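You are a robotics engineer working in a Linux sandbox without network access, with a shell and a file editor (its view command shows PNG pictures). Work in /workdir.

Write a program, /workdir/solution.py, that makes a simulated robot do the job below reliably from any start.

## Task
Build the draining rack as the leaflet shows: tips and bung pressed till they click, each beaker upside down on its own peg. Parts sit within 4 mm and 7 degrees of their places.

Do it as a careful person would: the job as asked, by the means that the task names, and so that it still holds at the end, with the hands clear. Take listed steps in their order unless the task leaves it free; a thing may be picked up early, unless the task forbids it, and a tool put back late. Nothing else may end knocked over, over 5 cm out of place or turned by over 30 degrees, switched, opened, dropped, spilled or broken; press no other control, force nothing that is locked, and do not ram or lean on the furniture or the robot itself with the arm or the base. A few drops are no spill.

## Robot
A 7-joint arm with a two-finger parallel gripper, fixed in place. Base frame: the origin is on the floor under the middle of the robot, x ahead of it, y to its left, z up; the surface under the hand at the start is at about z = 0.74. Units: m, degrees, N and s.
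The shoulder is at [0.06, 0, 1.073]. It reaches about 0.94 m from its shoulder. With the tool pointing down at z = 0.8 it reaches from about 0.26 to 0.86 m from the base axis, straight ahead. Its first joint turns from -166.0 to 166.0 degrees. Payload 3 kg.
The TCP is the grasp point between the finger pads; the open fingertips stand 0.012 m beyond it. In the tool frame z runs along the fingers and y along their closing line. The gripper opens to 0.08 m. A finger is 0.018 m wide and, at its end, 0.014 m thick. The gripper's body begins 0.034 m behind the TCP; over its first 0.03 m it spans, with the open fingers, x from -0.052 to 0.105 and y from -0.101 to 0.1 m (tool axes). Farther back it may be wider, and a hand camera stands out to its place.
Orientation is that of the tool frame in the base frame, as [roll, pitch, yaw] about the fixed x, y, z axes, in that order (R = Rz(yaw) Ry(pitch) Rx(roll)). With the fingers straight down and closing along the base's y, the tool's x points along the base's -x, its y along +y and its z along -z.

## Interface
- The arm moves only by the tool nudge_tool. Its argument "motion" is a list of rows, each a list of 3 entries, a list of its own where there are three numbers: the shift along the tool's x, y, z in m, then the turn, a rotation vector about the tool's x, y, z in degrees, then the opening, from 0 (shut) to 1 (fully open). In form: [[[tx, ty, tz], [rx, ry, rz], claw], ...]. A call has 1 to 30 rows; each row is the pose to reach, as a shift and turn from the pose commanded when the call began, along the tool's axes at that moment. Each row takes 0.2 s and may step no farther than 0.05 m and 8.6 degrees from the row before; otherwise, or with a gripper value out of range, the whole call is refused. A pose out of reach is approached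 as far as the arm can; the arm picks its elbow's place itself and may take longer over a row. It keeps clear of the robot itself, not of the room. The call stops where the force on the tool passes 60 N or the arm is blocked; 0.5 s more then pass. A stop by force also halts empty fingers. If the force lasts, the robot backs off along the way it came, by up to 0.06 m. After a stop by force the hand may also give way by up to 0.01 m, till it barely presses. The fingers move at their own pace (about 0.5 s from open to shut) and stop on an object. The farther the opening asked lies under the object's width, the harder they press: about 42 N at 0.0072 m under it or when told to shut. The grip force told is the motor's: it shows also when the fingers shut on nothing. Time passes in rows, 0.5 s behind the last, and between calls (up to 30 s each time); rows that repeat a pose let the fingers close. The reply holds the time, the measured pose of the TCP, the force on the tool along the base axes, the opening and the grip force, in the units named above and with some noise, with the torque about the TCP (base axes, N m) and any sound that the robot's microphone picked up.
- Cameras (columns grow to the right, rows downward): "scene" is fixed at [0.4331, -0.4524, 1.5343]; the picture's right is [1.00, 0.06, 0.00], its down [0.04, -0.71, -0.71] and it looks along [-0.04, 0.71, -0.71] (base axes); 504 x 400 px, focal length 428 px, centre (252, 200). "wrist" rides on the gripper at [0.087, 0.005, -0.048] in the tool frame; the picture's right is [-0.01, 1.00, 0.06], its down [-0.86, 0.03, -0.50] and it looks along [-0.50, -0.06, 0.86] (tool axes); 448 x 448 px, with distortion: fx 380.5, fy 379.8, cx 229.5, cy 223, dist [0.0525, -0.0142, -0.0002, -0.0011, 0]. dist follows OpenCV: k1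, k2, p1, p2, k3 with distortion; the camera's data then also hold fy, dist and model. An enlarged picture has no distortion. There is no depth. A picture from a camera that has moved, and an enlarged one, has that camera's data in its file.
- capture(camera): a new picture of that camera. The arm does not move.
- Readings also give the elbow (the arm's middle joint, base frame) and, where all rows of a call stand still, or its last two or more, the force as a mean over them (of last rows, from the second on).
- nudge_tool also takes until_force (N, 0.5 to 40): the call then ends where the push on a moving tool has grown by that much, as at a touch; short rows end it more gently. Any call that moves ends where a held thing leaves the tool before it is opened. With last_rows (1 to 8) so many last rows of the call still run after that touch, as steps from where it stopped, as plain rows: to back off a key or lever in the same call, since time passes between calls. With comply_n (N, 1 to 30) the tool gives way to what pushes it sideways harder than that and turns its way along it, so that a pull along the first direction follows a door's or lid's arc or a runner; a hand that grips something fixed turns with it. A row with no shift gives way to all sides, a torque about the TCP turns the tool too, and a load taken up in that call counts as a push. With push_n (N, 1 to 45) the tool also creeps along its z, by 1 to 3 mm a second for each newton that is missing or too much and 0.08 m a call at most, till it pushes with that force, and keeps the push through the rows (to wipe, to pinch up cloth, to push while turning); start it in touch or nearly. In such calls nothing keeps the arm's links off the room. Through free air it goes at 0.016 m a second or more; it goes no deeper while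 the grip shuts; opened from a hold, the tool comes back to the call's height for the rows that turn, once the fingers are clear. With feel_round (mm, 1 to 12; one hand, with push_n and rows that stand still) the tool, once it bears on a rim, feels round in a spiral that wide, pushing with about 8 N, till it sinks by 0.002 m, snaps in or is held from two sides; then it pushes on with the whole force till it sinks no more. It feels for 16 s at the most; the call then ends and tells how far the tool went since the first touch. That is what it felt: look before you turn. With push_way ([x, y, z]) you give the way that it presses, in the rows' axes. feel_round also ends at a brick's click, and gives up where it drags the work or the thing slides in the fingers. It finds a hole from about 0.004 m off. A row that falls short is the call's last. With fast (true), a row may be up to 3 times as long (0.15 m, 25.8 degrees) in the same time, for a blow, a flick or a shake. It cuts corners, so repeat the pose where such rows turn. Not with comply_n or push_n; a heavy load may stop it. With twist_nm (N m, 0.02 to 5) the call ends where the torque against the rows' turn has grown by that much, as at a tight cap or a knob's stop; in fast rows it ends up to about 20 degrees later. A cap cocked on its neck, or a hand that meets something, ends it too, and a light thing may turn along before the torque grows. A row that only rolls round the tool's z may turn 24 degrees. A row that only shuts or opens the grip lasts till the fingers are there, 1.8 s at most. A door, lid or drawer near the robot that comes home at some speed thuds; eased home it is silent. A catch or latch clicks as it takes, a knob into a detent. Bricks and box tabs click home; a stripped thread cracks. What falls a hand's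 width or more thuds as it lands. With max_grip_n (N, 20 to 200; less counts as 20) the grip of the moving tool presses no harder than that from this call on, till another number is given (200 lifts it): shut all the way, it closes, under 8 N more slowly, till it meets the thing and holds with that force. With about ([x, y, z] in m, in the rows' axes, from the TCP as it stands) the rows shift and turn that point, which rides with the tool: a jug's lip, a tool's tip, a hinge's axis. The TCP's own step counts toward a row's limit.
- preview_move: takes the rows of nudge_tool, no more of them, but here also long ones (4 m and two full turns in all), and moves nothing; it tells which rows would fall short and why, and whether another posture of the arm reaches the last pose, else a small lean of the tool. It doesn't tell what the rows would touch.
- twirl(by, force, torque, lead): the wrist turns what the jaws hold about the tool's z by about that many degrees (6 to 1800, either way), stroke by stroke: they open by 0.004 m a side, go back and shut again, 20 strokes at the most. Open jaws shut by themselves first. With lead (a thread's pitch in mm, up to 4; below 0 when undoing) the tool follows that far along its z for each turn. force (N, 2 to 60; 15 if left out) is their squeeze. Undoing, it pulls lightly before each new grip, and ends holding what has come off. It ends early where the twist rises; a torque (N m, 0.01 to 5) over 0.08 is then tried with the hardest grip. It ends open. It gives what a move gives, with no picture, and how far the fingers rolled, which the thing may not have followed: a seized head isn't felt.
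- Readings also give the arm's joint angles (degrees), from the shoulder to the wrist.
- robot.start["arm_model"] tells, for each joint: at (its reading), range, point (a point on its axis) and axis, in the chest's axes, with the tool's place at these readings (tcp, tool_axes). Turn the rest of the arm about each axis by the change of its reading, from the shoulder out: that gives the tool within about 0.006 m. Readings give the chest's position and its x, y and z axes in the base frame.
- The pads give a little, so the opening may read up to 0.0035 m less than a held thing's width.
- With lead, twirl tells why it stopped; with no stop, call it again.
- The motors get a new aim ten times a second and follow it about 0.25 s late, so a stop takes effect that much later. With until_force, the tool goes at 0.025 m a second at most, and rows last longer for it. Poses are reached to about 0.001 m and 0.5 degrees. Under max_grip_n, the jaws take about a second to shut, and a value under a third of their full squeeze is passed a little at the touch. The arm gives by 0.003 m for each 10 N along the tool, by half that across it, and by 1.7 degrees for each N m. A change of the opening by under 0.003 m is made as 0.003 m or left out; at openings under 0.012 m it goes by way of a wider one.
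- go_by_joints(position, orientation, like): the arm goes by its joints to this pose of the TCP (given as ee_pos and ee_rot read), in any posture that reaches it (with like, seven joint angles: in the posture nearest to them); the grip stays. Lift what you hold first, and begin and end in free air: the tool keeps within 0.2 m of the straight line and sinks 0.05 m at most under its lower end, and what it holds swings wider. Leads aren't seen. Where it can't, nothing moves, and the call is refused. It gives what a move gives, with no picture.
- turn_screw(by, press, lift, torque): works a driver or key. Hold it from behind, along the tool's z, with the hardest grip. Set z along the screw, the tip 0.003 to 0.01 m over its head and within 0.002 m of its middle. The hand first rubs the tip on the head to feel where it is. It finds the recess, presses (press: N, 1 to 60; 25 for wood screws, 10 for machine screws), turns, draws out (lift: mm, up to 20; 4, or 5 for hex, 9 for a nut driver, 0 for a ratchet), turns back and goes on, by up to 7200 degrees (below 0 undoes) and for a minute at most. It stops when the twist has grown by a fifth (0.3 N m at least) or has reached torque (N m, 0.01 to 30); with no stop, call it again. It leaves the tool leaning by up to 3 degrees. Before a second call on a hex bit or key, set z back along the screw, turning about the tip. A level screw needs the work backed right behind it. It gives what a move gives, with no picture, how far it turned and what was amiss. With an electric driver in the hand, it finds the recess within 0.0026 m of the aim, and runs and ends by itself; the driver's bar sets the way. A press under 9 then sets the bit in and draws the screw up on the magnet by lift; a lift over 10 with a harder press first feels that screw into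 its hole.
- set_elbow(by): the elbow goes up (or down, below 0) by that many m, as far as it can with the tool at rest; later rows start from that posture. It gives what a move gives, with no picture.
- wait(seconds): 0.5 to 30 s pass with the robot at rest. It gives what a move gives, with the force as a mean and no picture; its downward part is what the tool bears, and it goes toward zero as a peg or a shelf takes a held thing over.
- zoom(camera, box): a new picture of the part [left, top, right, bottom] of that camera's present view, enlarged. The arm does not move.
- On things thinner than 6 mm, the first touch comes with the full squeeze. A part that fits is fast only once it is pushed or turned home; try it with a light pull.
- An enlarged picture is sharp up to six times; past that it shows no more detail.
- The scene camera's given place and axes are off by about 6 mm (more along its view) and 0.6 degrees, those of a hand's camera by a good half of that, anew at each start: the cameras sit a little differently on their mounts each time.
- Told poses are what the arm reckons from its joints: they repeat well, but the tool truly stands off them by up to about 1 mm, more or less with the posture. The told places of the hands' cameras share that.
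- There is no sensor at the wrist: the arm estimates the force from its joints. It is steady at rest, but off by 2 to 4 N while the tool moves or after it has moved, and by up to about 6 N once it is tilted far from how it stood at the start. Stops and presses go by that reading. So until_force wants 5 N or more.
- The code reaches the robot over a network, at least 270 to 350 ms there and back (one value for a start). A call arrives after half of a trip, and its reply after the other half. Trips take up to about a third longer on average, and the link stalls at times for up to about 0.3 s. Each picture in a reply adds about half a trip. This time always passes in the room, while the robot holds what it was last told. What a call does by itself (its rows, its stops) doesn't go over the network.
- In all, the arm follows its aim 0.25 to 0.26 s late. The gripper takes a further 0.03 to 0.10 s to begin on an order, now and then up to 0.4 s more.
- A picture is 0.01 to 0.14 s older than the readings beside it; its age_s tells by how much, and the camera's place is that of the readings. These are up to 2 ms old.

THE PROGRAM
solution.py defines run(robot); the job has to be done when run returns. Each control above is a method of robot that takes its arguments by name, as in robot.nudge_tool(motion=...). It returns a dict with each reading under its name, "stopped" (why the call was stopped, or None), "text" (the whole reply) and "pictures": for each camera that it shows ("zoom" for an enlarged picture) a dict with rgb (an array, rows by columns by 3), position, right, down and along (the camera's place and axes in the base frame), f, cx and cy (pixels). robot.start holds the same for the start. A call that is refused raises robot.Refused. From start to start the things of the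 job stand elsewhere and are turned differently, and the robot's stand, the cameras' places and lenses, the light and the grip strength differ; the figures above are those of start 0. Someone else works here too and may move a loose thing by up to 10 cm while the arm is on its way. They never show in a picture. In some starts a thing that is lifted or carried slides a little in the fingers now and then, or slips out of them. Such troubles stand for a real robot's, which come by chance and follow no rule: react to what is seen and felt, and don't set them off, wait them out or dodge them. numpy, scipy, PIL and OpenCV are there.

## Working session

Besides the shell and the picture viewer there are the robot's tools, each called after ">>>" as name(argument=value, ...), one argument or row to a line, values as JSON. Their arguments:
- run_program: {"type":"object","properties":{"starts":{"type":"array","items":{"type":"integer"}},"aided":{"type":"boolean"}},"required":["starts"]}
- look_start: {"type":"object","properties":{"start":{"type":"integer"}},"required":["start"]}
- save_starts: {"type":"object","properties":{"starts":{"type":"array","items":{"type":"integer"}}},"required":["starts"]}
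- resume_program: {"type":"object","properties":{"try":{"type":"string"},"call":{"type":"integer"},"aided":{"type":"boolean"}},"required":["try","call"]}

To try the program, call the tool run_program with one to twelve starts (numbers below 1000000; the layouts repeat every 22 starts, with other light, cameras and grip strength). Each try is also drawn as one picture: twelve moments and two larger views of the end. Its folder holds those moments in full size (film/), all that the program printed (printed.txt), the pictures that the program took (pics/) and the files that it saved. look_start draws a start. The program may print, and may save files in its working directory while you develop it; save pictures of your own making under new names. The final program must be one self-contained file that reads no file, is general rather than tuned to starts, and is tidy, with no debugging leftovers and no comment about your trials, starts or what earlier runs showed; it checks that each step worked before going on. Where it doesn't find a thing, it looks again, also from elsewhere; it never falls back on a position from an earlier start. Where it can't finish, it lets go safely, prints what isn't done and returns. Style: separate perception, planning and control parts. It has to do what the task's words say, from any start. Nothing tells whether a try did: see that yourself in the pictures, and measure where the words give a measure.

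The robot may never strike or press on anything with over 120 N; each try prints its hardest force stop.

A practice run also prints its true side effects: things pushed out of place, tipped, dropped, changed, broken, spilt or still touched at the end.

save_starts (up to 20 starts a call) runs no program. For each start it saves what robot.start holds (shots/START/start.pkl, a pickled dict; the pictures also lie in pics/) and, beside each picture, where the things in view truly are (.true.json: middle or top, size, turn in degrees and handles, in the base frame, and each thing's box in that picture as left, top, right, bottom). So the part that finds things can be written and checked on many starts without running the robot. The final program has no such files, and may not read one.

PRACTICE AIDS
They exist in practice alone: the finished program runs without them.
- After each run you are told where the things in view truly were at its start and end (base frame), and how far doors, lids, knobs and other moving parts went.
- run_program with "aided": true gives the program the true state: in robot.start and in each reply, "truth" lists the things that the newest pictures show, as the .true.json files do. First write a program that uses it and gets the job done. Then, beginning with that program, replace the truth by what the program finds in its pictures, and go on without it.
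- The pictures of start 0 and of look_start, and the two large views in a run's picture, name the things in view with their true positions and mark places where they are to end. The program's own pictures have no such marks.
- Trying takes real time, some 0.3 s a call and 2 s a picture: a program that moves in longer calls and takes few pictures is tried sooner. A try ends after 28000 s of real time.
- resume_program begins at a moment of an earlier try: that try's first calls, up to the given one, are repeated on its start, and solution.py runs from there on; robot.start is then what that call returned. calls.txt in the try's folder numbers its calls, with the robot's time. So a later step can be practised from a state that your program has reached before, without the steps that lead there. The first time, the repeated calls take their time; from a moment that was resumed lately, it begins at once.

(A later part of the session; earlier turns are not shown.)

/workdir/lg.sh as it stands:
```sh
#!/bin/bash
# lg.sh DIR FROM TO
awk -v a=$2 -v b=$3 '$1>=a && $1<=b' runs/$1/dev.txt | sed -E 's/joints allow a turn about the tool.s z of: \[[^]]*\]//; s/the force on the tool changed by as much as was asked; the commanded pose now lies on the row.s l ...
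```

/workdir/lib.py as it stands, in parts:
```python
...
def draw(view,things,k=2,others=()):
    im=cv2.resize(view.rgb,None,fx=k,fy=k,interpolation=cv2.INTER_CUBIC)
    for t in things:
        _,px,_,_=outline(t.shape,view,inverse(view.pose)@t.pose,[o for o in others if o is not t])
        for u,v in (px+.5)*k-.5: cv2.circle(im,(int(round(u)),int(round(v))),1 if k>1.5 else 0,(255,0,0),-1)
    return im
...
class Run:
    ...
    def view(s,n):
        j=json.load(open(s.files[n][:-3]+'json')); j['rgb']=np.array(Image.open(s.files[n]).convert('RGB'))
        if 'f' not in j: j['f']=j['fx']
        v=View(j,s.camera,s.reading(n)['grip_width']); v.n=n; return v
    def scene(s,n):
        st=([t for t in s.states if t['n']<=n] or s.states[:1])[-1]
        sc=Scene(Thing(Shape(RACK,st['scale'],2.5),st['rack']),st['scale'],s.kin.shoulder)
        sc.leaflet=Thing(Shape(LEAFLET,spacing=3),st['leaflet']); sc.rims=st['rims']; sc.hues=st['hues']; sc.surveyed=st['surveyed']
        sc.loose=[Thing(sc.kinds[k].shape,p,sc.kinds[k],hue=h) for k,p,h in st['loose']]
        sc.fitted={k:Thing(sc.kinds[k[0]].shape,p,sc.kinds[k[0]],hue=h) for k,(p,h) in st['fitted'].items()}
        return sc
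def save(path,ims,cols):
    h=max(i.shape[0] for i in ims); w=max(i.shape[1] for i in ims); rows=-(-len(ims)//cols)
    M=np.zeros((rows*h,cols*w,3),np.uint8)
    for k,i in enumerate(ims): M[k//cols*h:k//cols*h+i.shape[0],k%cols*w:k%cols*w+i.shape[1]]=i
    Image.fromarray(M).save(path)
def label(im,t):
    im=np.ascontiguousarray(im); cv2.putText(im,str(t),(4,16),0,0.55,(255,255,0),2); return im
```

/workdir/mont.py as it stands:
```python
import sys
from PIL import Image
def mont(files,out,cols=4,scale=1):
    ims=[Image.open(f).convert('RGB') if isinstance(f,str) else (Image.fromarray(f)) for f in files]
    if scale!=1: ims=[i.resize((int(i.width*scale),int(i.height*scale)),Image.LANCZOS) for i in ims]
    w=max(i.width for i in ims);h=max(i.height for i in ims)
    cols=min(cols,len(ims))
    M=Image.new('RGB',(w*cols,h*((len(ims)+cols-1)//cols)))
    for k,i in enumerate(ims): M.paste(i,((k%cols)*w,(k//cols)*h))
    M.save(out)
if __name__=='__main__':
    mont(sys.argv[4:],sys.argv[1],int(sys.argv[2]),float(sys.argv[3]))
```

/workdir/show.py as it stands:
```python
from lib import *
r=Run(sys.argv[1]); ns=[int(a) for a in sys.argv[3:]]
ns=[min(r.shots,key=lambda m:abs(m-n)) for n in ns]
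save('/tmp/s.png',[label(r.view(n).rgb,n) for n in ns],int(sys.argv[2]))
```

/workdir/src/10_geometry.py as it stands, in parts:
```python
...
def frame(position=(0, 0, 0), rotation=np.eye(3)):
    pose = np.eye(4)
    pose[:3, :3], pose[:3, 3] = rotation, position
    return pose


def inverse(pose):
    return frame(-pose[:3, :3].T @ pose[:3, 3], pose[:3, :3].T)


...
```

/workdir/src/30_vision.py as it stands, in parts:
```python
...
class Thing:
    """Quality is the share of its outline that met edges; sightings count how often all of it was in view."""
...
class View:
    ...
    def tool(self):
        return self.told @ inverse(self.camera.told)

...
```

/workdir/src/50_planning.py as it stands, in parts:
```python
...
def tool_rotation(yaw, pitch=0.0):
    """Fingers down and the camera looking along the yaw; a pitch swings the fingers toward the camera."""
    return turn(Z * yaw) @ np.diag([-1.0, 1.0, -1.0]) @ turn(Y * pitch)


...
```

```bash
cd /workdir; n=$(grep -m2 touch runs/012_start2/dev.txt | tail -1 | awk '{print $1}'); ./lg.sh 012_start2 $((n-2)) $((n+10)) | cut -c1-170; echo; n=$(grep -m2 touch runs/012_start1/dev.txt | tail -1 | awk '{print $1}'); ./lg.sh 012_start1 $((n)) $((n+8)) | cut -c1-170; for s in 3 4 5 6; do echo; n=$(grep -m2 touch runs/012_start$s/dev.txt | tail -1 | awk '{print $1}'); ./lg.sh 012_start$s $((n)) $((n+3)) | cut -c1-170; done
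```

```text
 73 hand bung w 19.2 | [0.1 0.1 -0.1] [-0. 0. 0.] q 0.79 | [0.5 0.1 -0.4] [-0.1 -0.3 -0. ] q 0.82
 73 rack [0.1 0.1 -0.3] [-0. -0. 0.] q 0.75 s 0.15
 74 > nudge 2 t153 [411.9 239.9 786.6] F [1.5 -0.5 2. ] w19.2 g62 j3 26
 75 > nudge 6 {'until_force': 7} t155 [412.3 240.4 780.9] F [0.7 0.2 5.2] w19.2 g62 j3 25 stopped in row 4: TOUCH
 75 touch [0.8 0.8 6.7] [-0.1 0.1 -0.3]
 76 > nudge 3 {'push_n': 10, 'feel_round': 3} t163 [411.7 237.9 781. ] F [0.5 0.2 3.5] w19.2 g62 j3 25 went: [-0.0003, -0.002, 0.0004] stopped in row 3: it sank and bears
 76 felt [0.2 -1.7 6.8] [0.7 -0.6 0.3]
 77 > nudge 5 t165 [411.8 237.9 801.9] F [0.9 -0.7 -0.6] w19.2 g62 j3 30
 78 hand bung w 19.2 | [-0.3 0. -0.1] [0. -0.7 0. ] q 0.60 | [-0.7 0. -0.2] [-0. -2.6 0. ] q 0.84
 79 > nudge 24 t171 [412.4 239.4 794.7] F [0.7 -0.3 2.3] w19.2 g62 j3 10
 80 hand bung w 19.2 | [0.1 -0. -0. ] [-0. 0.1 -0. ] q 0.67 | [0.6 0. -0.3] [-0. 0.4 -0. ] q 0.69
 80 rack [0. -0.3 0.1] [-0. 0. -0.1] q 0.83 s 0.15
 81 > nudge 2 t173 [412.7 240.6 785.5] F [1.3 -1. 2.4] w19.2 g62 j3 9
 82 > nudge 6 {'until_force': 7} t175 [413.4 240.6 781.4] F [0.8 -1.3 5.3] w19.2 g62 j3 9 stopped in row 4: TOUCH
 82 touch [0.9 0.4 7.3] [0.1 -0.1 -0. ]
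 83 > nudge 3 {'push_n': 10, 'feel_round': 3} t183 [413.9 238.8 780.6] F [0.9 -0.5 4.2] w18.9 g62 j3 9 went: [0.0007, -0.0018, 0.0001] stopped in row 3: it sank and bears
 83 felt [1.4 -1.4 6.5] [0.8 -0.2 0.2]
 84 > nudge 5 t185 [414.3 239.2 800.5] F [0.3 -1.3 0.4] w19.0 g62 j3 11
 85 hand bung w 19.0 | [0.3 0.1 0.2] [-0. 0.2 0. ] q 0.43 | [2.1 0. -0. ] [-0. 6.9 0. ] q 0.76

108 > nudge 6 {'until_force': 7} t224 [525.4 320. 783.5] F [0.9 1.9 3.9] w18.6 g46 j3 -37 stopped in row 5: TOUCH
108 touch [0.4 0.4 6. ] [-0. 0. 0.]
109 > nudge 3 {'push_n': 10, 'feel_round': 3} t241 [524.3 318.4 782.7] F [3.1 0.3 8.2] w18.6 g46 j3 -35 went: [-0.0016, -0.0017, -0.0005]
109 felt [-0.7 -1.2 5.2] [0.2 -0.5 0.7]
110 > nudge 5 t243 [521.5 318. 799.7] F [1.2 -0.4 0.8] w18.6 g46 j3 -37
111 hand bung w 18.6 | [0. -0. -0.] [-0. 0.1 -0. ] q 0.85 | [0. 0. -0.] [-0. -0. -0.] q 0.85
112 > nudge 3 t245 [525.6 319.7 799.1] F [-0.3 0.6 0.1] w18.6 g46 j3 -37
113 hand bung w 18.6 | [0. 0. -0.] [0. 0. -0.] q 0.86 | [0. -0. -0.] [0. 0.1 -0. ] q 0.86
113 rack [-0.1 -0.1 -0.3] [0. 0. -0.1] q 0.67 s 0.18
114 > nudge 2 t247 [525.5 319.4 789.9] F [1.8 2.5 -0.2] w18.6 g46 j3 -36
115 > nudge 6 {'until_force': 7} t249 [525.9 320.1 783.9] F [2.1 1. 3.7] w18.6 g46 j3 -35 stopped in row 4: TOUCH
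115 touch [1.3 0.7 6.7] [-0.3 -0.1 -0.2]
116 > nudge 3 {'push_n': 10, 'feel_round': 3} t267 [525.4 317. 783.2] F [1.5 1.3 8.7] w18.6 g46 j3 -33 went: [0.0001, -0.0026, -0.0002]
116 felt [0.8 -2.4 6. ] [0.1 -0.3 -1.2]

 73 > nudge 6 {'until_force': 7} t159 [472.4 -161. 788.3] F [-0.9 1.7 -3.5] w17.8 g68 j3 9 stopped in row 5: TOUCH
 73 touch [-1.3 -0.4 2.5] [0.1 0.2 0. ]
 74 > nudge 3 t160 [473.4 -160.7 785.6] F [-4.4 -0.5 13. ] w17.8 g68 j3 9 heard: snap
 75 > nudge 2 t161 [474.3 -160.5 785.8] F [-0.6 -1.7 -3.4] w17.8 g68 j3 9
 75 pressed [0.6 0.1 0. ] [0.1 0.1 0. ] True
 76 > nudge 2 t163 [473.9 -159.6 786.9] F [0.2 0.5 -0.9] w28.8 g0 j3 9

 74 > nudge 6 {'until_force': 7} t164 [497.2 -26.6 791.6] F [-4.5 -0.2 9.9] w19.8 g66 j3 -7 stopped in row 5: TOUCH
 74 touch [-0.1 -0.4 0.9] [0.1 0.4 0.1]
 75 > nudge 3 t165 [497.6 -26.6 791.5] F [-5.1 -0.9 21. ] w19.8 g66 j3 -7
 76 > nudge 3 t167 [497.3 -27.1 790.4] F [-10.6 0. 41.6] w19.8 g66 j3 -6 heard: snap
 77 > nudge 4 t168 [497.1 -27.2 790.4] F [-1.9 -0.1 -1.4] w19.8 g66 j3 -7
 77 pressed [-0.2 -1. -0.3] [0.1 0.1 0.1] True

110 > nudge 6 {'until_force': 7} t221 [605.1 197.8 778.6] F [1.4 -0.7 -3.3] w19.6 g47 j3 -16 stopped in row 5: TOUCH
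110 touch [0.4 -0.6 3. ] [0. 0.2 -0. ]
111 > nudge 3 t223 [605.9 198.1 776.7] F [-1.8 -3.2 9.7] w19.6 g47 j3 -16
112 > nudge 3 t224 [606.2 198. 775.3] F [-3.4 -4.9 23.8] w19.6 g47 j3 -16 heard: snap
113 > nudge 3 t226 [606.3 198. 775.3] F [1.9 -0.5 -4.6] w19.6 g47 j3 -16
113 pressed [1.6 -0.4 -0.3] [0.1 0. -0.1] True

 86 > nudge 6 {'until_force': 7} t182 [315.7 282.6 778.5] F [-0.9 1.2 -0.3] w18.7 g66 j3 -12 stopped in row 5: TOUCH
 86 touch [0.5 0.2 1.1] [-0. 0.1 -0. ]
 87 > nudge 3 t183 [315.6 283.2 776.8] F [-4.7 -3.4 26.3] w18.7 g66 j3 -11 heard: snap
 88 > nudge 2 t185 [315.6 283.2 776.8] F [-0.6 -0.2 4.1] w18.7 g66 j3 -11
 88 pressed [0.4 0.8 -0.6] [0.1 0. -0. ] True
 89 > nudge 2 t186 [315.6 283.4 776. ] F [-1.5 0.8 1.3] w28.6 g0 j3 -11
```

```bash
cd /workdir && grep -E "touch|felt" runs/012_start2/dev.txt | cut -c1-40 | paste - - - - | head -9; grep -E "touch|felt" runs/012_start1/dev.txt | cut -c1-40 | paste - - - - | head -7; for s in 3 4 5 6; do echo "== $s"; n=$(grep -m1 "tip doesn't sit" runs/012_start$s/dev.txt | awk '{print $1}'); ./lg.sh 012_start$s $((n-14)) $((n)) | cut -c1-150; done; python3 show.py 012_start2 3 73 80 85
```

```text
 55 touch [ 0.7 -0.4 -0.9] [ 0.1  0.1 -0	 75 touch [0.8 0.8 6.7] [-0.1  0.1 -0.3]	 76   > nudge 3 {'push_n': 10, 'feel_rou	 76 felt [ 0.2 -1.7  6.8] [ 0.7 -0.6  0.
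 82 touch [0.9 0.4 7.3] [ 0.1 -0.1 -0. ]	 83   > nudge 3 {'push_n': 10, 'feel_rou	 83 felt [ 1.4 -1.4  6.5] [ 0.8 -0.2  0.	 89 touch [0.8 0.  6.5] [-0.2  0.1  0.1]
 90   > nudge 3 {'push_n': 10, 'feel_rou	 90 felt [ 0.8 -2.5  6.9] [ 0.9 -0.5  0.	 96 touch [0.2 0.3 7.2] [-0.2  0.1  0.3]	 97   > nudge 3 {'push_n': 10, 'feel_rou
 97 felt [-0.4 -2.1  7.2] [ 1.  -0.7  0.	123 touch [0.2 0.2 6.8] [-0.2  0.1 -0.2]	124   > nudge 3 {'push_n': 10, 'feel_rou	124 felt [ 0.9 -1.9  6.9] [0.8 0.1 0.5]
130 touch [0.9 0.4 6.8] [ 0.2 -0.1 -0.1]	131   > nudge 3 {'push_n': 10, 'feel_rou	131 felt [ 0.8 -1.3  6.9] [ 0.6 -0.1  0.	137 touch [ 1.1 -0.3  6.7] [-0.1 -0.   0
138   > nudge 3 {'push_n': 10, 'feel_rou	138 felt [ 1.  -2.   6.8] [ 0.7 -0.6 -0.	144 touch [0.1 0.4 6.6] [ 0.1  0.3 -0.1]	145   > nudge 3 {'push_n': 10, 'feel_rou
145 felt [ 0.9 -2.5  6.4] [0.5 0.1 0.8]	170 touch [0.3 0.4 6.6] [0.  0.2 0. ]	171   > nudge 3 {'push_n': 10, 'feel_rou	171 felt [ 1.3 -2.3  6.6] [0.7 0.3 0.5]
177 touch [-0.1 -0.3  6.9] [-0.   0.2 -0	178   > nudge 3 {'push_n': 10, 'feel_rou	178 felt [-0.5 -2.3  7.1] [ 0.8 -1.   0.	184 touch [-0.   0.1  6.6] [0.  0.3 0.1]
185   > nudge 3 {'push_n': 10, 'feel_rou	185 felt [-0.8  1.4  6.6] [-0.6  0.1  0.	191 touch [ 0.7 -0.3  6.7] [0.  0.1 0.1]	192   > nudge 3 {'push_n': 10, 'feel_rou
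 57 touch [ 0.9  0.4 -0.6] [ 0.2  0.  -0	108 touch [0.4 0.4 6. ] [-0.  0.  0.]	109   > nudge 3 {'push_n': 10, 'feel_rou	109 felt [-0.7 -1.2  5.2] [ 0.2 -0.5  0.
115 touch [1.3 0.7 6.7] [-0.3 -0.1 -0.2]	116   > nudge 3 {'push_n': 10, 'feel_rou	116 felt [ 0.8 -2.4  6. ] [ 0.1 -0.3 -1.	122 touch [1.  1.3 6.2] [ 0.  -0.3  0.2]
123   > nudge 3 {'push_n': 10, 'feel_rou	123 felt [-3.4 -0.4  6.4] [-0.1 -0.4  0.	129 touch [0.3 0.6 6.6] [ 0.2  0.2 -0.1]	130   > nudge 3 {'push_n': 10, 'feel_rou
130 felt [2.5 1.6 5.5] [ 0.2 -0.1 -1.1]	155 touch [1.  0.2 6.8] [0.1 0.2 0. ]	156   > nudge 3 {'push_n': 10, 'feel_rou	156 felt [ 1.  -2.6  5.5] [ 0.2 -0.3  1.
162 touch [1.1 0.2 6.6] [-0.1 -0.4 -0.2]	163   > nudge 3 {'push_n': 10, 'feel_rou	163 felt [ 1.9 -0.3  5.7] [ 0.3 -0.3  0.	169 touch [1.2 1.2 6.8] [-0.   0.1  0.2]
170   > nudge 3 {'push_n': 10, 'feel_rou	170 felt [3.6 0.3 5.8] [ 0.2 -0.1 -0.8]	176 touch [0.1 0.2 6.7] [ 0.  -0.2  0.1]	177   > nudge 3 {'push_n': 10, 'feel_rou
177 felt [-1.6  0.4  5.4] [ 0.  -0.2 -1.	204 touch [0.1 0.8 6.5] [-0.1  0.2  0.1]	205   > nudge 3 {'push_n': 10, 'feel_rou	205 felt [-0.5 -2.2  5.4] [ 0.4 -0.2 -1.
== 3
338 > nudge 6 {'until_force': 8} t636 [673.8 119.7 763.4] F [0.7 0.9 -0.3] w27.4 g0 j3 22
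339 update tip True 3 [-0.3 0. -0.4] [-0.3 0.8 1.6] q 0.72 z 0.3 tilt 1.1
340 > nudge 2 {'max_grip_n': 200} t638 [673.7 119.6 763.3] F [0.6 1. -0.4] w17.2 g68 j3 22
341 > nudge 5 t640 [674.1 119.3 793.5] F [0.2 0.1 -1.7] w17.2 g68 j3 23
342 hand tip w 17.2 | [0.5 -0.8 0.2] [0. 0.2 -0. ] q 0.87 | [0.5 -0.8 0.3] [0.1 0.5 -0. ] q 0.90
343 > nudge 25 t646 [588.5 -6.1 887.9] F [-0.7 0.8 -0.3] w17.2 g68 j3 4
344 hand tip w 17.2 | [-0.1 -0. 0. ] [0.1 0.2 0. ] q 0.78 | [0.4 -0.1 -0.2] [0.1 1.7 -0. ] q 0.82
344 rack [0.4 -0. -0.4] [-0. 0. 0.1] q 0.81 s 0.39
344 peg [-0.2 0. -0. ] [0. 0.2 0. ] tilt 0.8
345 > nudge 2 t648 [588.9 -5.6 878.2] F [0.3 0.9 -0.4] w17.2 g68 j3 4
346 > nudge 7 {'until_force': 7} t650 [589.3 -6. 866. ] F [-0.1 -0.1 -5.1] w17.2 g68 j3 4 heard: snap stopped in row 6: TOUCH
346 touch [0.4 0.3 2.8] [-0.2 0.2 0.2]
347 > nudge 1 t651 [589.5 -6. 866.2] F [0. -0.2 -6.3] w17.2 g68 j3 4
347 pressed [0.6 0.3 3. ] [-0.1 0.2 0.2] True
348 > nudge 2 t653 [589.8 -6.2 866.4] F [-0.5 -0.4 -1.4] w28.2 g0 j3 4
349 > nudge 5 t655 [589.3 -5.6 916. ] F [-0.9 0.8 -1.6] w28.2 g0 j3 4
351 > nudge 12 t658 [635.4 -70.5 1017.2] F [0.7 -0.2 -1. ] w28.2 g0 j3 9
352 rack [-0.5 -0.2 0.5] [-0. 0. -0.1] q 0.65 s 1.06
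352 update tip True 2 [-0.3 -0.5 0.8] [-0.8 1. 0.4] q 0.81 z 103.5 tilt 2.2
352 SEATED tip 1 False q 0.81 [0.6 -0.4 3.7] tilt 2.2
352 PRINT tip 2: the tip doesn't sit right
== 4
322 hand tip w 19.2 | [-0.1 -0.1 -0.1] [-0. -0.1 0. ] q 0.74 | [-0.3 -0.1 -0.1] [0. -1.3 0. ] q 0.81
323 > nudge 11 t608 [577.5 244.9 895.7] F [0.9 -1. -1.5] w19.2 g66 j3 18
324 hand tip w 19.2 | [0. 0. -0.1] [-0. -0. -0.] q 0.79 | [0.7 -0. -0.5] [-0.1 0.3 -0. ] q 0.82
324 rack [0.1 -0.6 0.1] [-0. 0. 0.] q 0.86 s 0.29
324 peg [-0.1 -0. -0. ] [-0.1 0.1 -0. ] tilt 0.8
325 > nudge 2 t610 [577.6 245.3 887.1] F [0.6 -1.9 -1.4] w19.2 g66 j3 18
326 > nudge 7 {'until_force': 7} t612 [578.4 245.4 880.1] F [-1.7 -0.4 3.8] w19.2 g66 j3 18 stopped in row 5: TOUCH
326 touch [0.6 0.1 8.1] [0.3 -0.3 -0. ]
327 > nudge 3 t614 [578.7 245.6 878.2] F [-3.1 -1.1 15.4] w19.2 g66 j3 18
328 > nudge 3 t615 [580.3 246. 876.5] F [-2.9 -0.4 27.5] w19.2 g66 j3 17
329 > nudge 3 t616 [578.2 245.8 871.9] F [-4.1 -0.5 37. ] w19.2 g66 j3 17 heard: snap
330 > nudge 4 t618 [578. 245.5 872.1] F [0.9 1.1 1.4] w19.2 g66 j3 17
330 pressed [0.2 0.2 0.1] [0.3 -0.1 -0. ] True
331 > nudge 2 t620 [577.3 245.2 870.7] F [-0.3 0.8 -1.3] w30.1 g0 j3 17
332 > nudge 6 t622 [577.3 245.4 921.1] F [0.6 0.6 -1.7] w30.1 g0 j3 19
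334 > nudge 2 t624 [577.8 245.8 950.5] F [-0.2 1.3 -2.6] w30.1 g0 j3 19
335 > go_by 0 t626 [517.2 268.3 1023.2] F [0.5 0.3 -0.9] w30.1 g0 j3 12
336 rack [-0.1 0.5 0.1] [-0. -0. -0.] q 0.74 s 0.71
336 update tip True 2 [2.8 -1.5 0.4] [0.5 1.1 -0. ] q 0.84 z 111.1 tilt 1.7
336 SEATED tip 0 False q 0.84 [1.1 -3.3 0.5] tilt 1.7
336 PRINT tip 1: the tip doesn't sit right
== 5
388 hand tip w 18.8 | [0.1 0. -0. ] [-0.1 -0. 0. ] q 0.82 | [0.1 0. -0.1] [-0.1 -0.1 0. ] q 0.82
389 > nudge 13 t738 [512. 455.1 882.5] F [0. 0.5 -0.2] w18.8 g47 j3 26
390 hand tip w 18.8 | [-0.1 0. -0. ] [-0. 0.1 -0. ] q 0.85 | [-0.1 0. -0.1] [-0.1 0.3 -0. ] q 0.85
390 rack [-0.2 -0.2 0. ] [-0. 0. -0.] q 0.81 s 0.23
390 peg [-0.2 -0.1 -0. ] [0.2 0. -0. ] tilt 1.0
391 > nudge 2 t740 [512. 455.1 873. ] F [0.1 0.6 1.1] w18.8 g47 j3 25
392 > nudge 7 {'until_force': 7} t742 [512.4 456. 865.8] F [-0.3 0.6 3.1] w18.8 g47 j3 25 stopped in row 5: TOUCH
392 touch [0.3 1.3 7.3] [-0.2 -0. 0.1]
393 > nudge 3 t743 [513.2 456. 864. ] F [-1.9 -0.8 16. ] w18.8 g47 j3 25
394 > nudge 3 t745 [513. 457. 862.1] F [-1.9 -1.1 26.8] w18.8 g47 j3 25
395 > nudge 3 t746 [513.2 457.4 857.9] F [-1.8 -0.6 1.7] w18.8 g47 j3 25 heard: snap stops so far: 1, the hardest at 66 N stopped in row 3: the force 
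396 > nudge 1 t747 [513.2 457.5 857.9] F [-2.1 -1. 2.3] w18.8 g47 j3 25 stops so far: 1, the hardest at 66 N
396 pressed [1.1 2.8 -0.6] [0.2 -0.1 0.2] True
397 > nudge 2 t749 [513.1 457.3 857.8] F [-0.3 0.2 -1.6] w28.9 g0 j3 25 stops so far: 1, the hardest at 66 N
398 > nudge 6 t751 [512.2 457. 905.7] F [0.6 -1.7 0.7] w28.9 g0 j3 26 stops so far: 1, the hardest at 66 N
400 > nudge 2 t753 [512.3 457. 935.6] F [0.9 -0.9 -0.2] w28.9 g0 j3 28 stops so far: 1, the hardest at 66 N
401 > go_by 0 t756 [582.2 436.4 1011.7] F [0.9 1.4 0.7] w28.9 g0 j3 2 stops so far: 1, the hardest at 66 N
402 rack [0.3 0.1 -0.5] [0. -0. 0.] q 0.64 s 0.68
402 update tip True 2 [3.6 -0.8 0.3] [-0.7 1.8 -0.6] q 0.72 z 107.4 tilt 2.4
402 SEATED tip 0 False q 0.72 [1.2 -4.8 0.2] tilt 2.4
402 PRINT tip 1: the tip doesn't sit right
== 6
395 > nudge 2 {'max_grip_n': 200} t728 [267.7 574.5 757.8] F [-0.8 1.9 0. ] w17.8 g66 j3 10
396 > nudge 5 t730 [267.5 574. 787.5] F [-1.7 0.2 0. ] w17.8 g66 j3 11
397 hand tip w 17.8 | [-0.2 0. -0.1] [0. -0.1 -0. ] q 0.83 | [-0.5 0. 0. ] [0.1 -0.6 -0. ] q 0.84
398 > nudge 15 t735 [440.6 238.6 878.7] F [-1. 3.4 1.3] w17.8 g66 j3 -5
399 hand tip w 17.8 | [0.1 -0. -0.1] [0. -0.2 0. ] q 0.50 | [2.8 0. -1.9] [-0.2 3.8 0. ] q 0.58
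399 rack [-0.2 -0.1 0.5] [-0. -0. 0.1] q 0.71 s 0.43
399 peg [-0.2 -0.1 0.1] [-0.9 0.1 -0. ] tilt 1.4
400 > nudge 2 t737 [440.8 241.2 868.7] F [-1.9 1.1 -1.2] w17.8 g66 j3 -5
401 > nudge 7 {'until_force': 7} t739 [441.4 241.4 864.1] F [-1.4 1.2 1.2] w17.8 g66 j3 -5 stopped in row 4: TOUCH
401 touch [0.3 0.5 10.1] [0. 0.1 -0.1]
402 > nudge 3 t740 [442.2 241.6 860.5] F [-1.1 1. 12.9] w17.8 g66 j3 -5
403 > nudge 3 t742 [442.2 241.2 856.2] F [-2.9 -0.4 23.5] w17.8 g66 j3 -5 heard: snap
404 > nudge 3 t743 [442.2 240.7 856.6] F [-1.6 2. 3.9] w17.8 g66 j3 -5
404 pressed [1.1 -0.2 2.6] [0.1 0.1 -0.1] True
405 > nudge 2 t744 [442.1 240.5 856.3] F [-1.8 1.5 1.2] w27.7 g0 j3 -5
406 > nudge 6 t746 [441.7 240. 904.7] F [-1.5 1.5 -0.6] w27.7 g0 j3 -5
408 > nudge 12 t750 [511.6 216.7 1000.8] F [-2.3 2.3 -1. ] w27.7 g0 j3 -8
409 rack [0.3 -0.5 0.9] [-0. -0. 0.2] q 0.58 s 0.98
409 update tip True 2 [-1.6 -2.3 0. ] [0. 0.1 -0.5] q 0.79 z 103.5 tilt 1.3
409 SEATED tip 2 False q 0.79 [-2.6 -2.4 5.1] tilt 1.3
409 PRINT tip 3: the tip doesn't sit right
```

View /tmp/s.png

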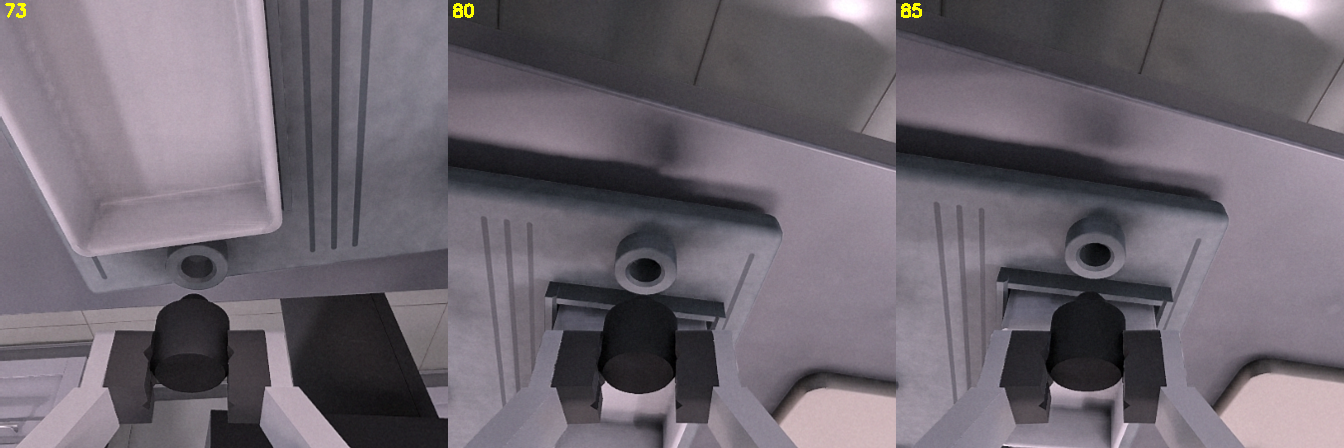

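```bash
cd /workdir && sed -i 's/s\/ +\/ \/g;/s\/stops so far[^N]*N\/\/; s\/ +\/ \/g;/' lg.sh; for n in $(grep "PRINT.*left the tool" runs/012_start5/dev.txt | awk '{print $1}'); do ./lg.sh 012_start5 $((n-2)) $((n+12)) | grep -v "go_by" | cut -c1-150; echo; done; grep -h " hand " runs/012_start*/dev.txt | awk '{n=split($0,a,"q "); if (a[3]+0>a[2]+0.06 || a[2]+0<0.5) print}' | sed -E 's/ +/ /g' | cut -c1-130 | grep -v bung; grep -h " rack \[" runs/012_start*/dev.txt | awk '{n=split($0,a,"q "); if (a[2]+0<0.52) print}' | sed -E 's/ +/ /g'; grep -h "SEATED" runs/012_start*/dev.txt | sed -E 's/ +/ /g; s/\[ /[/; s/^ //' | awk '{k=$3; $1=$2=$3=$4=$5=$6=""; a[k]=a[k] $0} END{for(k in a) print k, a[k]}' | sed -E 's/ +/ /g; s/tilt //g'
```

```text
 48 update dish True 3 [0. 0.1 -0.1] [0.2 -0.1 -0. ] q 0.70 z 3.6 tilt 0.1
 49 > nudge 2 {'max_grip_n': 25} t111 [568.1 55.8 764.6] F [1.4 1.6 0.9] w55.3 g22 j3 -22
 50 > nudge 5 t113 [567.8 55.3 794.3] F [-1.1 1.1 0.6] w41.4 g0 j3 -25 stopped in row 5: the held thing left the tool
 50 PRINT dish 1: the arm was stopped: stopped in row 5: the held thing left the tool; the commanded pose is now the measured one
 51 > nudge 6 t115 [567.2 56.1 834.6] F [0.9 0.6 0.7] w0.0 g19 j3 -29
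 52 > nudge 3 t116 [567.4 55.4 894.2] F [-0.3 1.3 0.2] w0.0 g18 j3 -35
 55 > nudge 11 t123 [507.6 43.7 1055.1] F [-1.6 0.9 -0.4] w0.0 g18 j3 -6
 57 > nudge 11 t127 [557.6 -4.3 1054.8] F [0.2 -0.5 1. ] w0.0 g19 j3 -8
 58 found dish [567.9 53.9 750.8] score 0.63 tilt 1 hue 87
 58 missing [] level 735.4 scale 0.998 [46.9 -116.9 83.6 148.9]
 58 TAKE dish [567.9 53.9 750.8] cost 2.9 pitch 0 w 56 real 165
 59 > nudge 6 t130 [583.9 -17.3 912.7] F [0.5 1.4 -0.4] w0.0 g18 j3 -10
 61 > nudge 13 t134 [568.4 54. 808.7] F [-2.1 0.1 1.2] w64.2 g0 j3 -18
 62 update dish True 2 [-0.1 0.5 0.4] [0.8 0.7 0.1] q 0.72 z 3.6 tilt 0.3

287 update peg True 3 [-0. 0. -0.1] [-0. 0. -2.4] q 0.53 z 4.1 tilt 0.1
288 > nudge 2 {'max_grip_n': 200} t558 [734.1 136.5 821.9] F [2.1 -0.1 0.6] w12.9 g47 j3 -14
289 > nudge 5 t560 [734. 136.5 851.7] F [-0.2 1.1 -0.9] w0.0 g36 j3 -16 stopped in row 5: the held thing left the tool
289 PRINT peg 2: the arm was stopped: stopped in row 5: the held thing left the tool; the commanded pose is now the measured one
290 > nudge 6 t562 [733.8 137.1 892.4] F [2. -1.3 0. ] w0.0 g36 j3 -16
291 > nudge 1 t563 [733.8 137. 906.7] F [1.9 0.4 -0.5] w0.0 g36 j3 -16
294 > nudge 11 t571 [675.7 120.3 1054.5] F [-1. 1. -0.9] w0.0 g37 j3 4
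296 > nudge 11 t575 [729.2 77.1 1054.9] F [-0.1 -1. 0.1] w0.0 g36 j3 9
297 found peg [734.3 136.4 788.8] score 0.53 tilt 0 hue 88
297 missing [] level 735.4 scale 0.998 [46.9 -116.9 83.6 148.9]
297 TAKE peg [734.3 136.4 788.8] cost 0.1 pitch 0 w 13 real 590
298 > nudge 10 t579 [791.8 92.1 950.5] F [0.9 0.6 2.2] w0.0 g37 j3 21
300 > nudge 13 t583 [734.6 136.7 883.1] F [1. 1. 0.3] w22.0 g0 j3 7
301 update peg True 2 [-0.2 0.2 0.5] [0.2 0.1 -0.5] q 0.50 z 4.4 tilt 0.2

135 hand hoop w 10.3 | [-0.6 -0.3 0. ] [-0. -0.2 -0.6] q 0.52 | [-10.4 -0.3 -0.4] [ 0. -8.5 -0.9] q 0.84
158 hand hoop w 10.6 | [-0.5 0.3 -0. ] [-0.9 -0.3 0.3] q 0.79 | [-2.3 1. 0. ] [-1. -1.9 -1.1] q 0.86
249 hand peg w 10.9 | [-0.5 0.2 0.1] [-0.1 -0.2 0. ] q 0.46 | [-17.7 -0.7 7.8] [ 0.1 -10.9 0. ] q 0.49
296 hand peg w 11.3 | [0.1 0.9 0.2] [-1.3 -0.1 -0. ] q 0.63 | [0. 1. 0.4] [-1.5 -0. -0. ] q 0.71
320 hand tip w 17.4 | [ 0.4 -0.6 0.2] [0.1 0.1 0. ] q 0.69 | [ 2.3 -0.7 -0.9] [ 0.1 2.8 -0.2] q 0.86
322 hand tip w 17.4 | [-0.2 -0.2 0.1] [-0. -0.3 0. ] q 0.67 | [-1.4 -0.2 0.7] [-0.1 -1.9 0. ] q 0.87
384 hand tip w 17.4 | [-0.1 -0.7 -0.1] [0. 0.2 0. ] q 0.68 | [ 0.7 -0.7 -0.5] [0.1 1.7 0. ] q 0.76
386 hand tip w 17.3 | [ 0. -0.1 0. ] [ 0. -0.3 0. ] q 0.70 | [-0.7 -0.1 0.4] [ 0.1 -1.9 0. ] q 0.81
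113 hand hoop w 12.4 | [-0.2 0.1 -0. ] [-0.1 -0.1 0. ] q 0.75 | [-2.3 1.3 -0.1] [-0.3 -1.2 -1.9] q 0.83
322 hand tip w 19.2 | [-0.1 -0.1 -0.1] [-0. -0.1 0. ] q 0.74 | [-0.3 -0.1 -0.1] [ 0. -1.3 0. ] q 0.81
347 hand tip w 19.5 | [-0.3 -0.1 -0.3] [ 0. -0.3 -0. ] q 0.75 | [ 0.4 -0.1 -0.9] [ 0.1 -0.6 -0. ] q 0.86
 88 hand beaker w 48.8 | [-0.2 -0.1 -0.4] [ 0. 0.1 -0.1] q 0.69 | [ 0.2 -0.1 -1.3] [-0.4 0.1 -0.1] q 0.77
173 hand hoop w 11.0 | [-0.2 -0. 0.1] [ 0.1 -0.2 -0.1] q 0.62 | [-3.9 -0.6 0.2] [ 0.1 -3.3 0.9] q 0.68
263 hand peg w 11.8 | [-0.4 -0.2 0.1] [ 0.1 -0.1 -0. ] q 0.35 | [-0.3 -0.4 9.1] [ 0.3 0.8 -0.1] q 0.61
429 hand tip w 18.8 | [-1.2 -0. -0.8] [-0. -0.1 0. ] q 0.66 | [-0.1 -0. -1.5] [-0.2 1. -0. ] q 0.81
484 hand tip w 18.6 | [ 0.1 -0. -0.1] [-0.1 -0.2 0. ] q 0.65 | [-0.3 0.1 0.1] [ 0. -1.5 -0. ] q 0.75
511 hand tip w 18.4 | [-0.1 -0.1 -0.1] [-0. -0.2 0. ] q 0.66 | [-0.2 0. -0.2] [ 0.1 -1.6 0. ] q 0.76
513 hand tip w 18.4 | [-0. 0. 0.1] [0.1 0.3 0. ] q 0.76 | [-0.3 0. 0.4] [0.1 1. 0. ] q 0.86
124 hand hoop w 11.5 | [-0.5 0.2 -0.1] [ 0. -0.2 -0.3] q 0.69 | [-2.3 0.3 0.3] [ 0. -1. -0.8] q 0.76
147 hand hoop w 11.5 | [-1. -0.1 -0.3] [ 0.2 -0.3 -0.5] q 0.69 | [-2.9 -0.1 -0.2] [ 0.2 -1.5 -0.8] q 0.76
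335 hand tip w 17.8 | [-0. -0.1 -0.1] [-0. 0.1 0. ] q 0.63 | [ 1.2 0. -0.9] [ 0.1 1.9 -0. ] q 0.72
358 hand tip w 18.1 | [-0. -0. -0.1] [-0. 0.1 -0. ] q 0.63 | [ 1.1 0.1 -0.7] [0. 2.3 0. ] q 0.70
399 hand tip w 17.8 | [ 0.1 -0. -0.1] [ 0. -0.2 0. ] q 0.50 | [ 2.8 0. -1.9] [-0.2 3.8 0. ] q 0.58
420 hand tip w 17.6 | [ 0.2 0. -0.1] [ 0. -0.1 -0. ] q 0.52 | [ 2.7 0.1 -1.7] [-0.2 2.6 0. ] q 0.68
422 hand tip w 17.6 | [-0. 0. 0.] [-0. -0.2 0. ] q 0.64 | [-0.9 0. 0.6] [-0.1 -1.2 0. ] q 0.72
424 hand tip w 17.6 | [-0.1 -0. 0.1] [-0. -0.1 0. ] q 0.69 | [-1.1 0. 0.8] [-0.1 -1. -0. ] q 0.76
426 hand tip w 18.3 | [-0.2 -0.1 -0.1] [ 0. 0. -0.] q 0.02 | [ 0.2 -0.1 -2. ] [-0.1 6.4 0. ] q 0.68
451 hand tip w 17.8 | [ 0.1 0.1 -0.2] [ 0. 0.1 -0. ] q 0.53 | [ 1.4 0.2 -1. ] [-0. 1.2 0. ] q 0.65
455 hand tip w 19.1 | [-0.2 0.1 -0.1] [-0. 0. 0.] q 0.05 | [2.3 0. 4.1] [-0.1 11.5 0. ] q 0.30
457 hand tip w 19.1 | [-0.1 0.1 0. ] [-0.1 -0. 0. ] q 0.29 | [-5.6 -0. 4.4] [-0.1 0.7 0.1] q 0.31
390 rack [ 1.1 -0.3 0.2] [ 0. -0. 0.2] q 0.31 s 0.36
396 rack [ 4.4 3.4 -0.4] [ 0. -0. 0.3] q 0.38 s 1.34
405 rack [ 0.9 -1.4 -0.4] [0. 0. 0.] q 0.32 s 0.73
 96 rack [-0.2 0. 0.2] [ 0. 0. -0.1] q 0.49 s 0.79
227 rack [ 0.1 0.4 -0.1] [-0. -0. 0.] q 0.50 s 1.21
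239 rack [0.2 0.1 0.1] [-0. -0. 0.1] q 0.51 s 0.57
459 rack [-2.5 -0.6 -1.9] [-0. 0. -1.2] q 0.35 s 0.21
465 rack [-13.4 9.8 2.5] [ 0. -0. -1.1] q 0.23 s 2.63
474 rack [-0.7 1.2 -0. ] [-0. 0. -1.1] q 0.32 s 0.72
486 rack [-2.7 -0. -2.1] [-0. 0. -1.1] q 0.34 s 0.24
492 rack [-13.1 9.1 2.4] [ 0. -0. -1.1] q 0.23 s 2.63
501 rack [-0.9 -0.6 -1.4] [-0. 0. -1.] q 0.28 s 0.71
513 rack [-1. 0.2 -1.2] [-0. -0. -1.3] q 0.35 s 0.23
519 rack [-14.7 11.3 2.7] [ 0. -0. -1.2] q 0.23 s 2.62
346 rack [ 0.1 -0.4 0.2] [-0. 0. 0.2] q 0.50 s 0.87
424 rack [ 2. -0.4 3.6] [0. 0. 2.] q 0.48 s 0.38
426 rack [1. 0.5 0.6] [-0. -0. -0.3] q 0.16 s 0.32
432 rack [ 7. 21.3 -7.1] [0. 0. 5.3] q 0.16 s 1.28
441 rack [3. 4.9 0.4] [-0. 0. 2.1] q 0.19 s 0.71
463 rack [2.8 4.6 0.9] [0. 0. 3.4] q 0.19 s 0.68
insert 0.55 [0. -0.5 1.2] 0.3 0.57 [0.4 -0. 1. ] 0.3 0.52 [0.4 0.2 1.4] 0.1 0.52 [-0.5 -0.1 0.7] 0.0
bung 0.75 [-0.3 0.1 0.2] 0.2 0.74 [0.3 -0.3 -0.3] 0.9 0.69 [-0.1 0. -0.7] 0.2 0.80 [0.2 0. -0.4] 0.3
dish 0.73 [1.1 0.3 0.6] 1.6 0.81 [-0.5 0.4 -0.3] 0.2 0.81 [-0.4 0.5 -0. ] 0.6 0.70 [0.7 0.4 -0.4] 0.1 0.78 [-0.2 0.2 0.1] 0.5 0.70 [-0.4 0.4 -0.4] 0.2
tip 0.79 [1.2 -0.6 2.5] 0.4 0.81 [0.6 -0.4 3.7] 2.2 0.81 [0.3 0.6 5.9] 2.7 0.84 [1.1 -3.3 0.5] 1.7 0.72 [1.2 -4.8 0.2] 2.4 0.75 [0.2 1.1 0.7] 2.4 0.77 [0.1 0.8 0.7] 2.4 0.79 [-2.6 -2.4 5.1] 1.3
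pot 0.70 [-0.2 -0.2 0.6] 0.7 0.73 [1.1 -0.2 0.5] 0.2 0.65 [1.1 -0.3 0.7] 0.5 0.65 [0.9 0.5 0.4] 0.3
hoop 0.66 [-0.1 0.1 0.2] 0.4 0.63 [-0. -0.6 0.6] 1.4 0.71 [-0.3 -0.1 0.3] 0.3 0.64 [0.1 0.2 0. ] 0.2 0.63 [0.1 -0.2 -0. ] 0.4 0.50 [-0.5 2.4 0.2] 1.5 0.54 [0.3 -0.7 -0.2] 0.1 0.53 [-0.1 -0.4 -0.2] 0.2 0.64 [0.2 0.4 -0. ] 0.1 0.56 [-0.1 -0.1 -0. ] 0.5 0.52 [0.2 -0. 0. ] 0.8 0.63 [0.2 -0. -0. ] 0.3
peg 0.68 [-0.2 0. 0.5] 0.9 0.67 [0.1 0.1 0.8] 0.6 0.72 [-0.1 -0.2 1.1] 1.0 0.68 [-0. -0.1 0.8] 1.0 0.71 [0.4 -0. 0.7] 0.6 0.66 [0.1 -0.1 0.2] 0.5 0.74 [-0.1 -0.1 -0. ] 0.2 0.68 [0.3 -0.1 0.2] 0.2 0.63 [0.3 0.2 1.2] 0.9 0.63 [-0. -0.2 1.1] 0.6 0.68 [0.4 0.2 1.4] 0.5 0.66 [-0.1 -0.3 0.7] 0.6 0.71 [-0. 0.4 0.8] 0.6 0.76 [0.1 0.4 1.2] 0.7 0.74 [0.1 0.1 0.7] 0.5 0.74 [-0. 0.4 0.8] 0.4
grate 0.70 [0.1 1.5 -0.1] 0.5 0.68 [0.5 0.8 0.1] 0.0 0.72 [0.8 0.9 0.1] 0.7 0.76 [0.5 1.3 0.7] 0.3
```

```bash
cd /workdir && ./lg.sh 012_start5 402 460 | grep -v " > " | cut -c1-140 | tail -22; python3 - <<'E'
from lib import *
ims=[]
for d,n in (('012_start6',399),('012_start6',397),('012_start3',320)):
    r=Run(d); v=r.view(n); k=r.scene(n).kinds['tip']
    t=Thing(k.shape,v.tool@inverse(frame(Z*15*k.mm,tool_rotation(0))),k)
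    ims.append(label(draw(v,[t],3)[3*280:3*429,3*155:3*304],n))
r=Run('012_start5'); sc=r.scene(459)
for n in (459,465): ims.append(label(draw(r.view(n),[sc.rack],1),n))
ims.append(label(Run('012_start3').view(135).rgb,135))
save('/tmp/s.png',ims,3)
E
```

```text
416 rack [-0.2 0.1 0.2] [-0. -0. -0.1] q 0.80 s 0.23
416 peg [-0.1 -0.3 -0.1] [0.2 -0.2 -0. ] tilt 1.0
418 touch [0.8 -0. 8.8] [-0. 0.1 -0.2]
427 pressed [0.4 0.6 -1.8] [0.1 -0. -0. ] False
429 hand tip w 18.8 | [-1.2 -0. -0.8] [-0. -0.1 0. ] q 0.66 | [-0.1 -0. -1.5] [-0.2 1. -0. ] q 0.81
431 hand tip w 18.8 | [0. 0. -0.] [-0.1 0. -0. ] q 0.81 | [-0. 0. 0.] [-0.2 -0.1 -0. ] q 0.81
431 rack [0.3 -0.6 -0.2] [-0. -0. -0.] q 0.79 s 0.21
431 peg [0.1 -0.3 -0.1] [-0.5 0.1 0. ] tilt 0.8
433 touch [0.6 0.3 9.5] [0.4 0. 0.1]
441 pressed [0.7 0.6 0. ] [0.1 -0.3 0. ] False
443 hand tip w 18.8 | [-0. 0. 0.] [-0. 0.3 0. ] q 0.78 | [0.2 -0. -0.1] [-0.1 1.1 -0. ] q 0.82
445 hand tip w 18.8 | [0. -0. 0.] [-0.1 0.1 0. ] q 0.77 | [0.1 -0. -0.1] [-0.2 0.5 -0. ] q 0.78
445 rack [1.2 -1.4 -0.6] [-0. -0. -0.2] q 0.77 s 0.21
445 peg [-0.1 -0.2 -0. ] [-0. 1.8 -0. ] tilt 2.5
447 touch [0.5 0.2 15.1] [-0.2 -0.1 0.2]
453 pressed [0.7 -0.1 14.6] [-0.1 -0.2 0.1] False
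455 hand tip w 18.8 | [-0.1 0. -0.1] [-0.1 0.1 -0. ] q 0.77 | [0.2 0. -0.3] [-0.2 0.2 -0. ] q 0.79
457 hand tip w 18.8 | [0. 0. -0.] [-0.1 0. 0. ] q 0.80 | [0.1 0.1 -0.1] [-0.2 -0. -0. ] q 0.81
457 rack [4.3 -5.2 -1.8] [-0. -0. -0.5] q 0.71 s 0.20
457 peg [-0.3 0. 0. ] [0. 2.4 0. ] tilt 5.0
459 hand tip w 18.8 | [0. -0. -0.] [-0.1 0. -0. ] q 0.79 | [0.2 0. -0.1] [-0.2 0.2 -0. ] q 0.79
459 rack [-2.5 -0.6 -1.9] [-0. 0. -1.2] q 0.35 s 0.21
```

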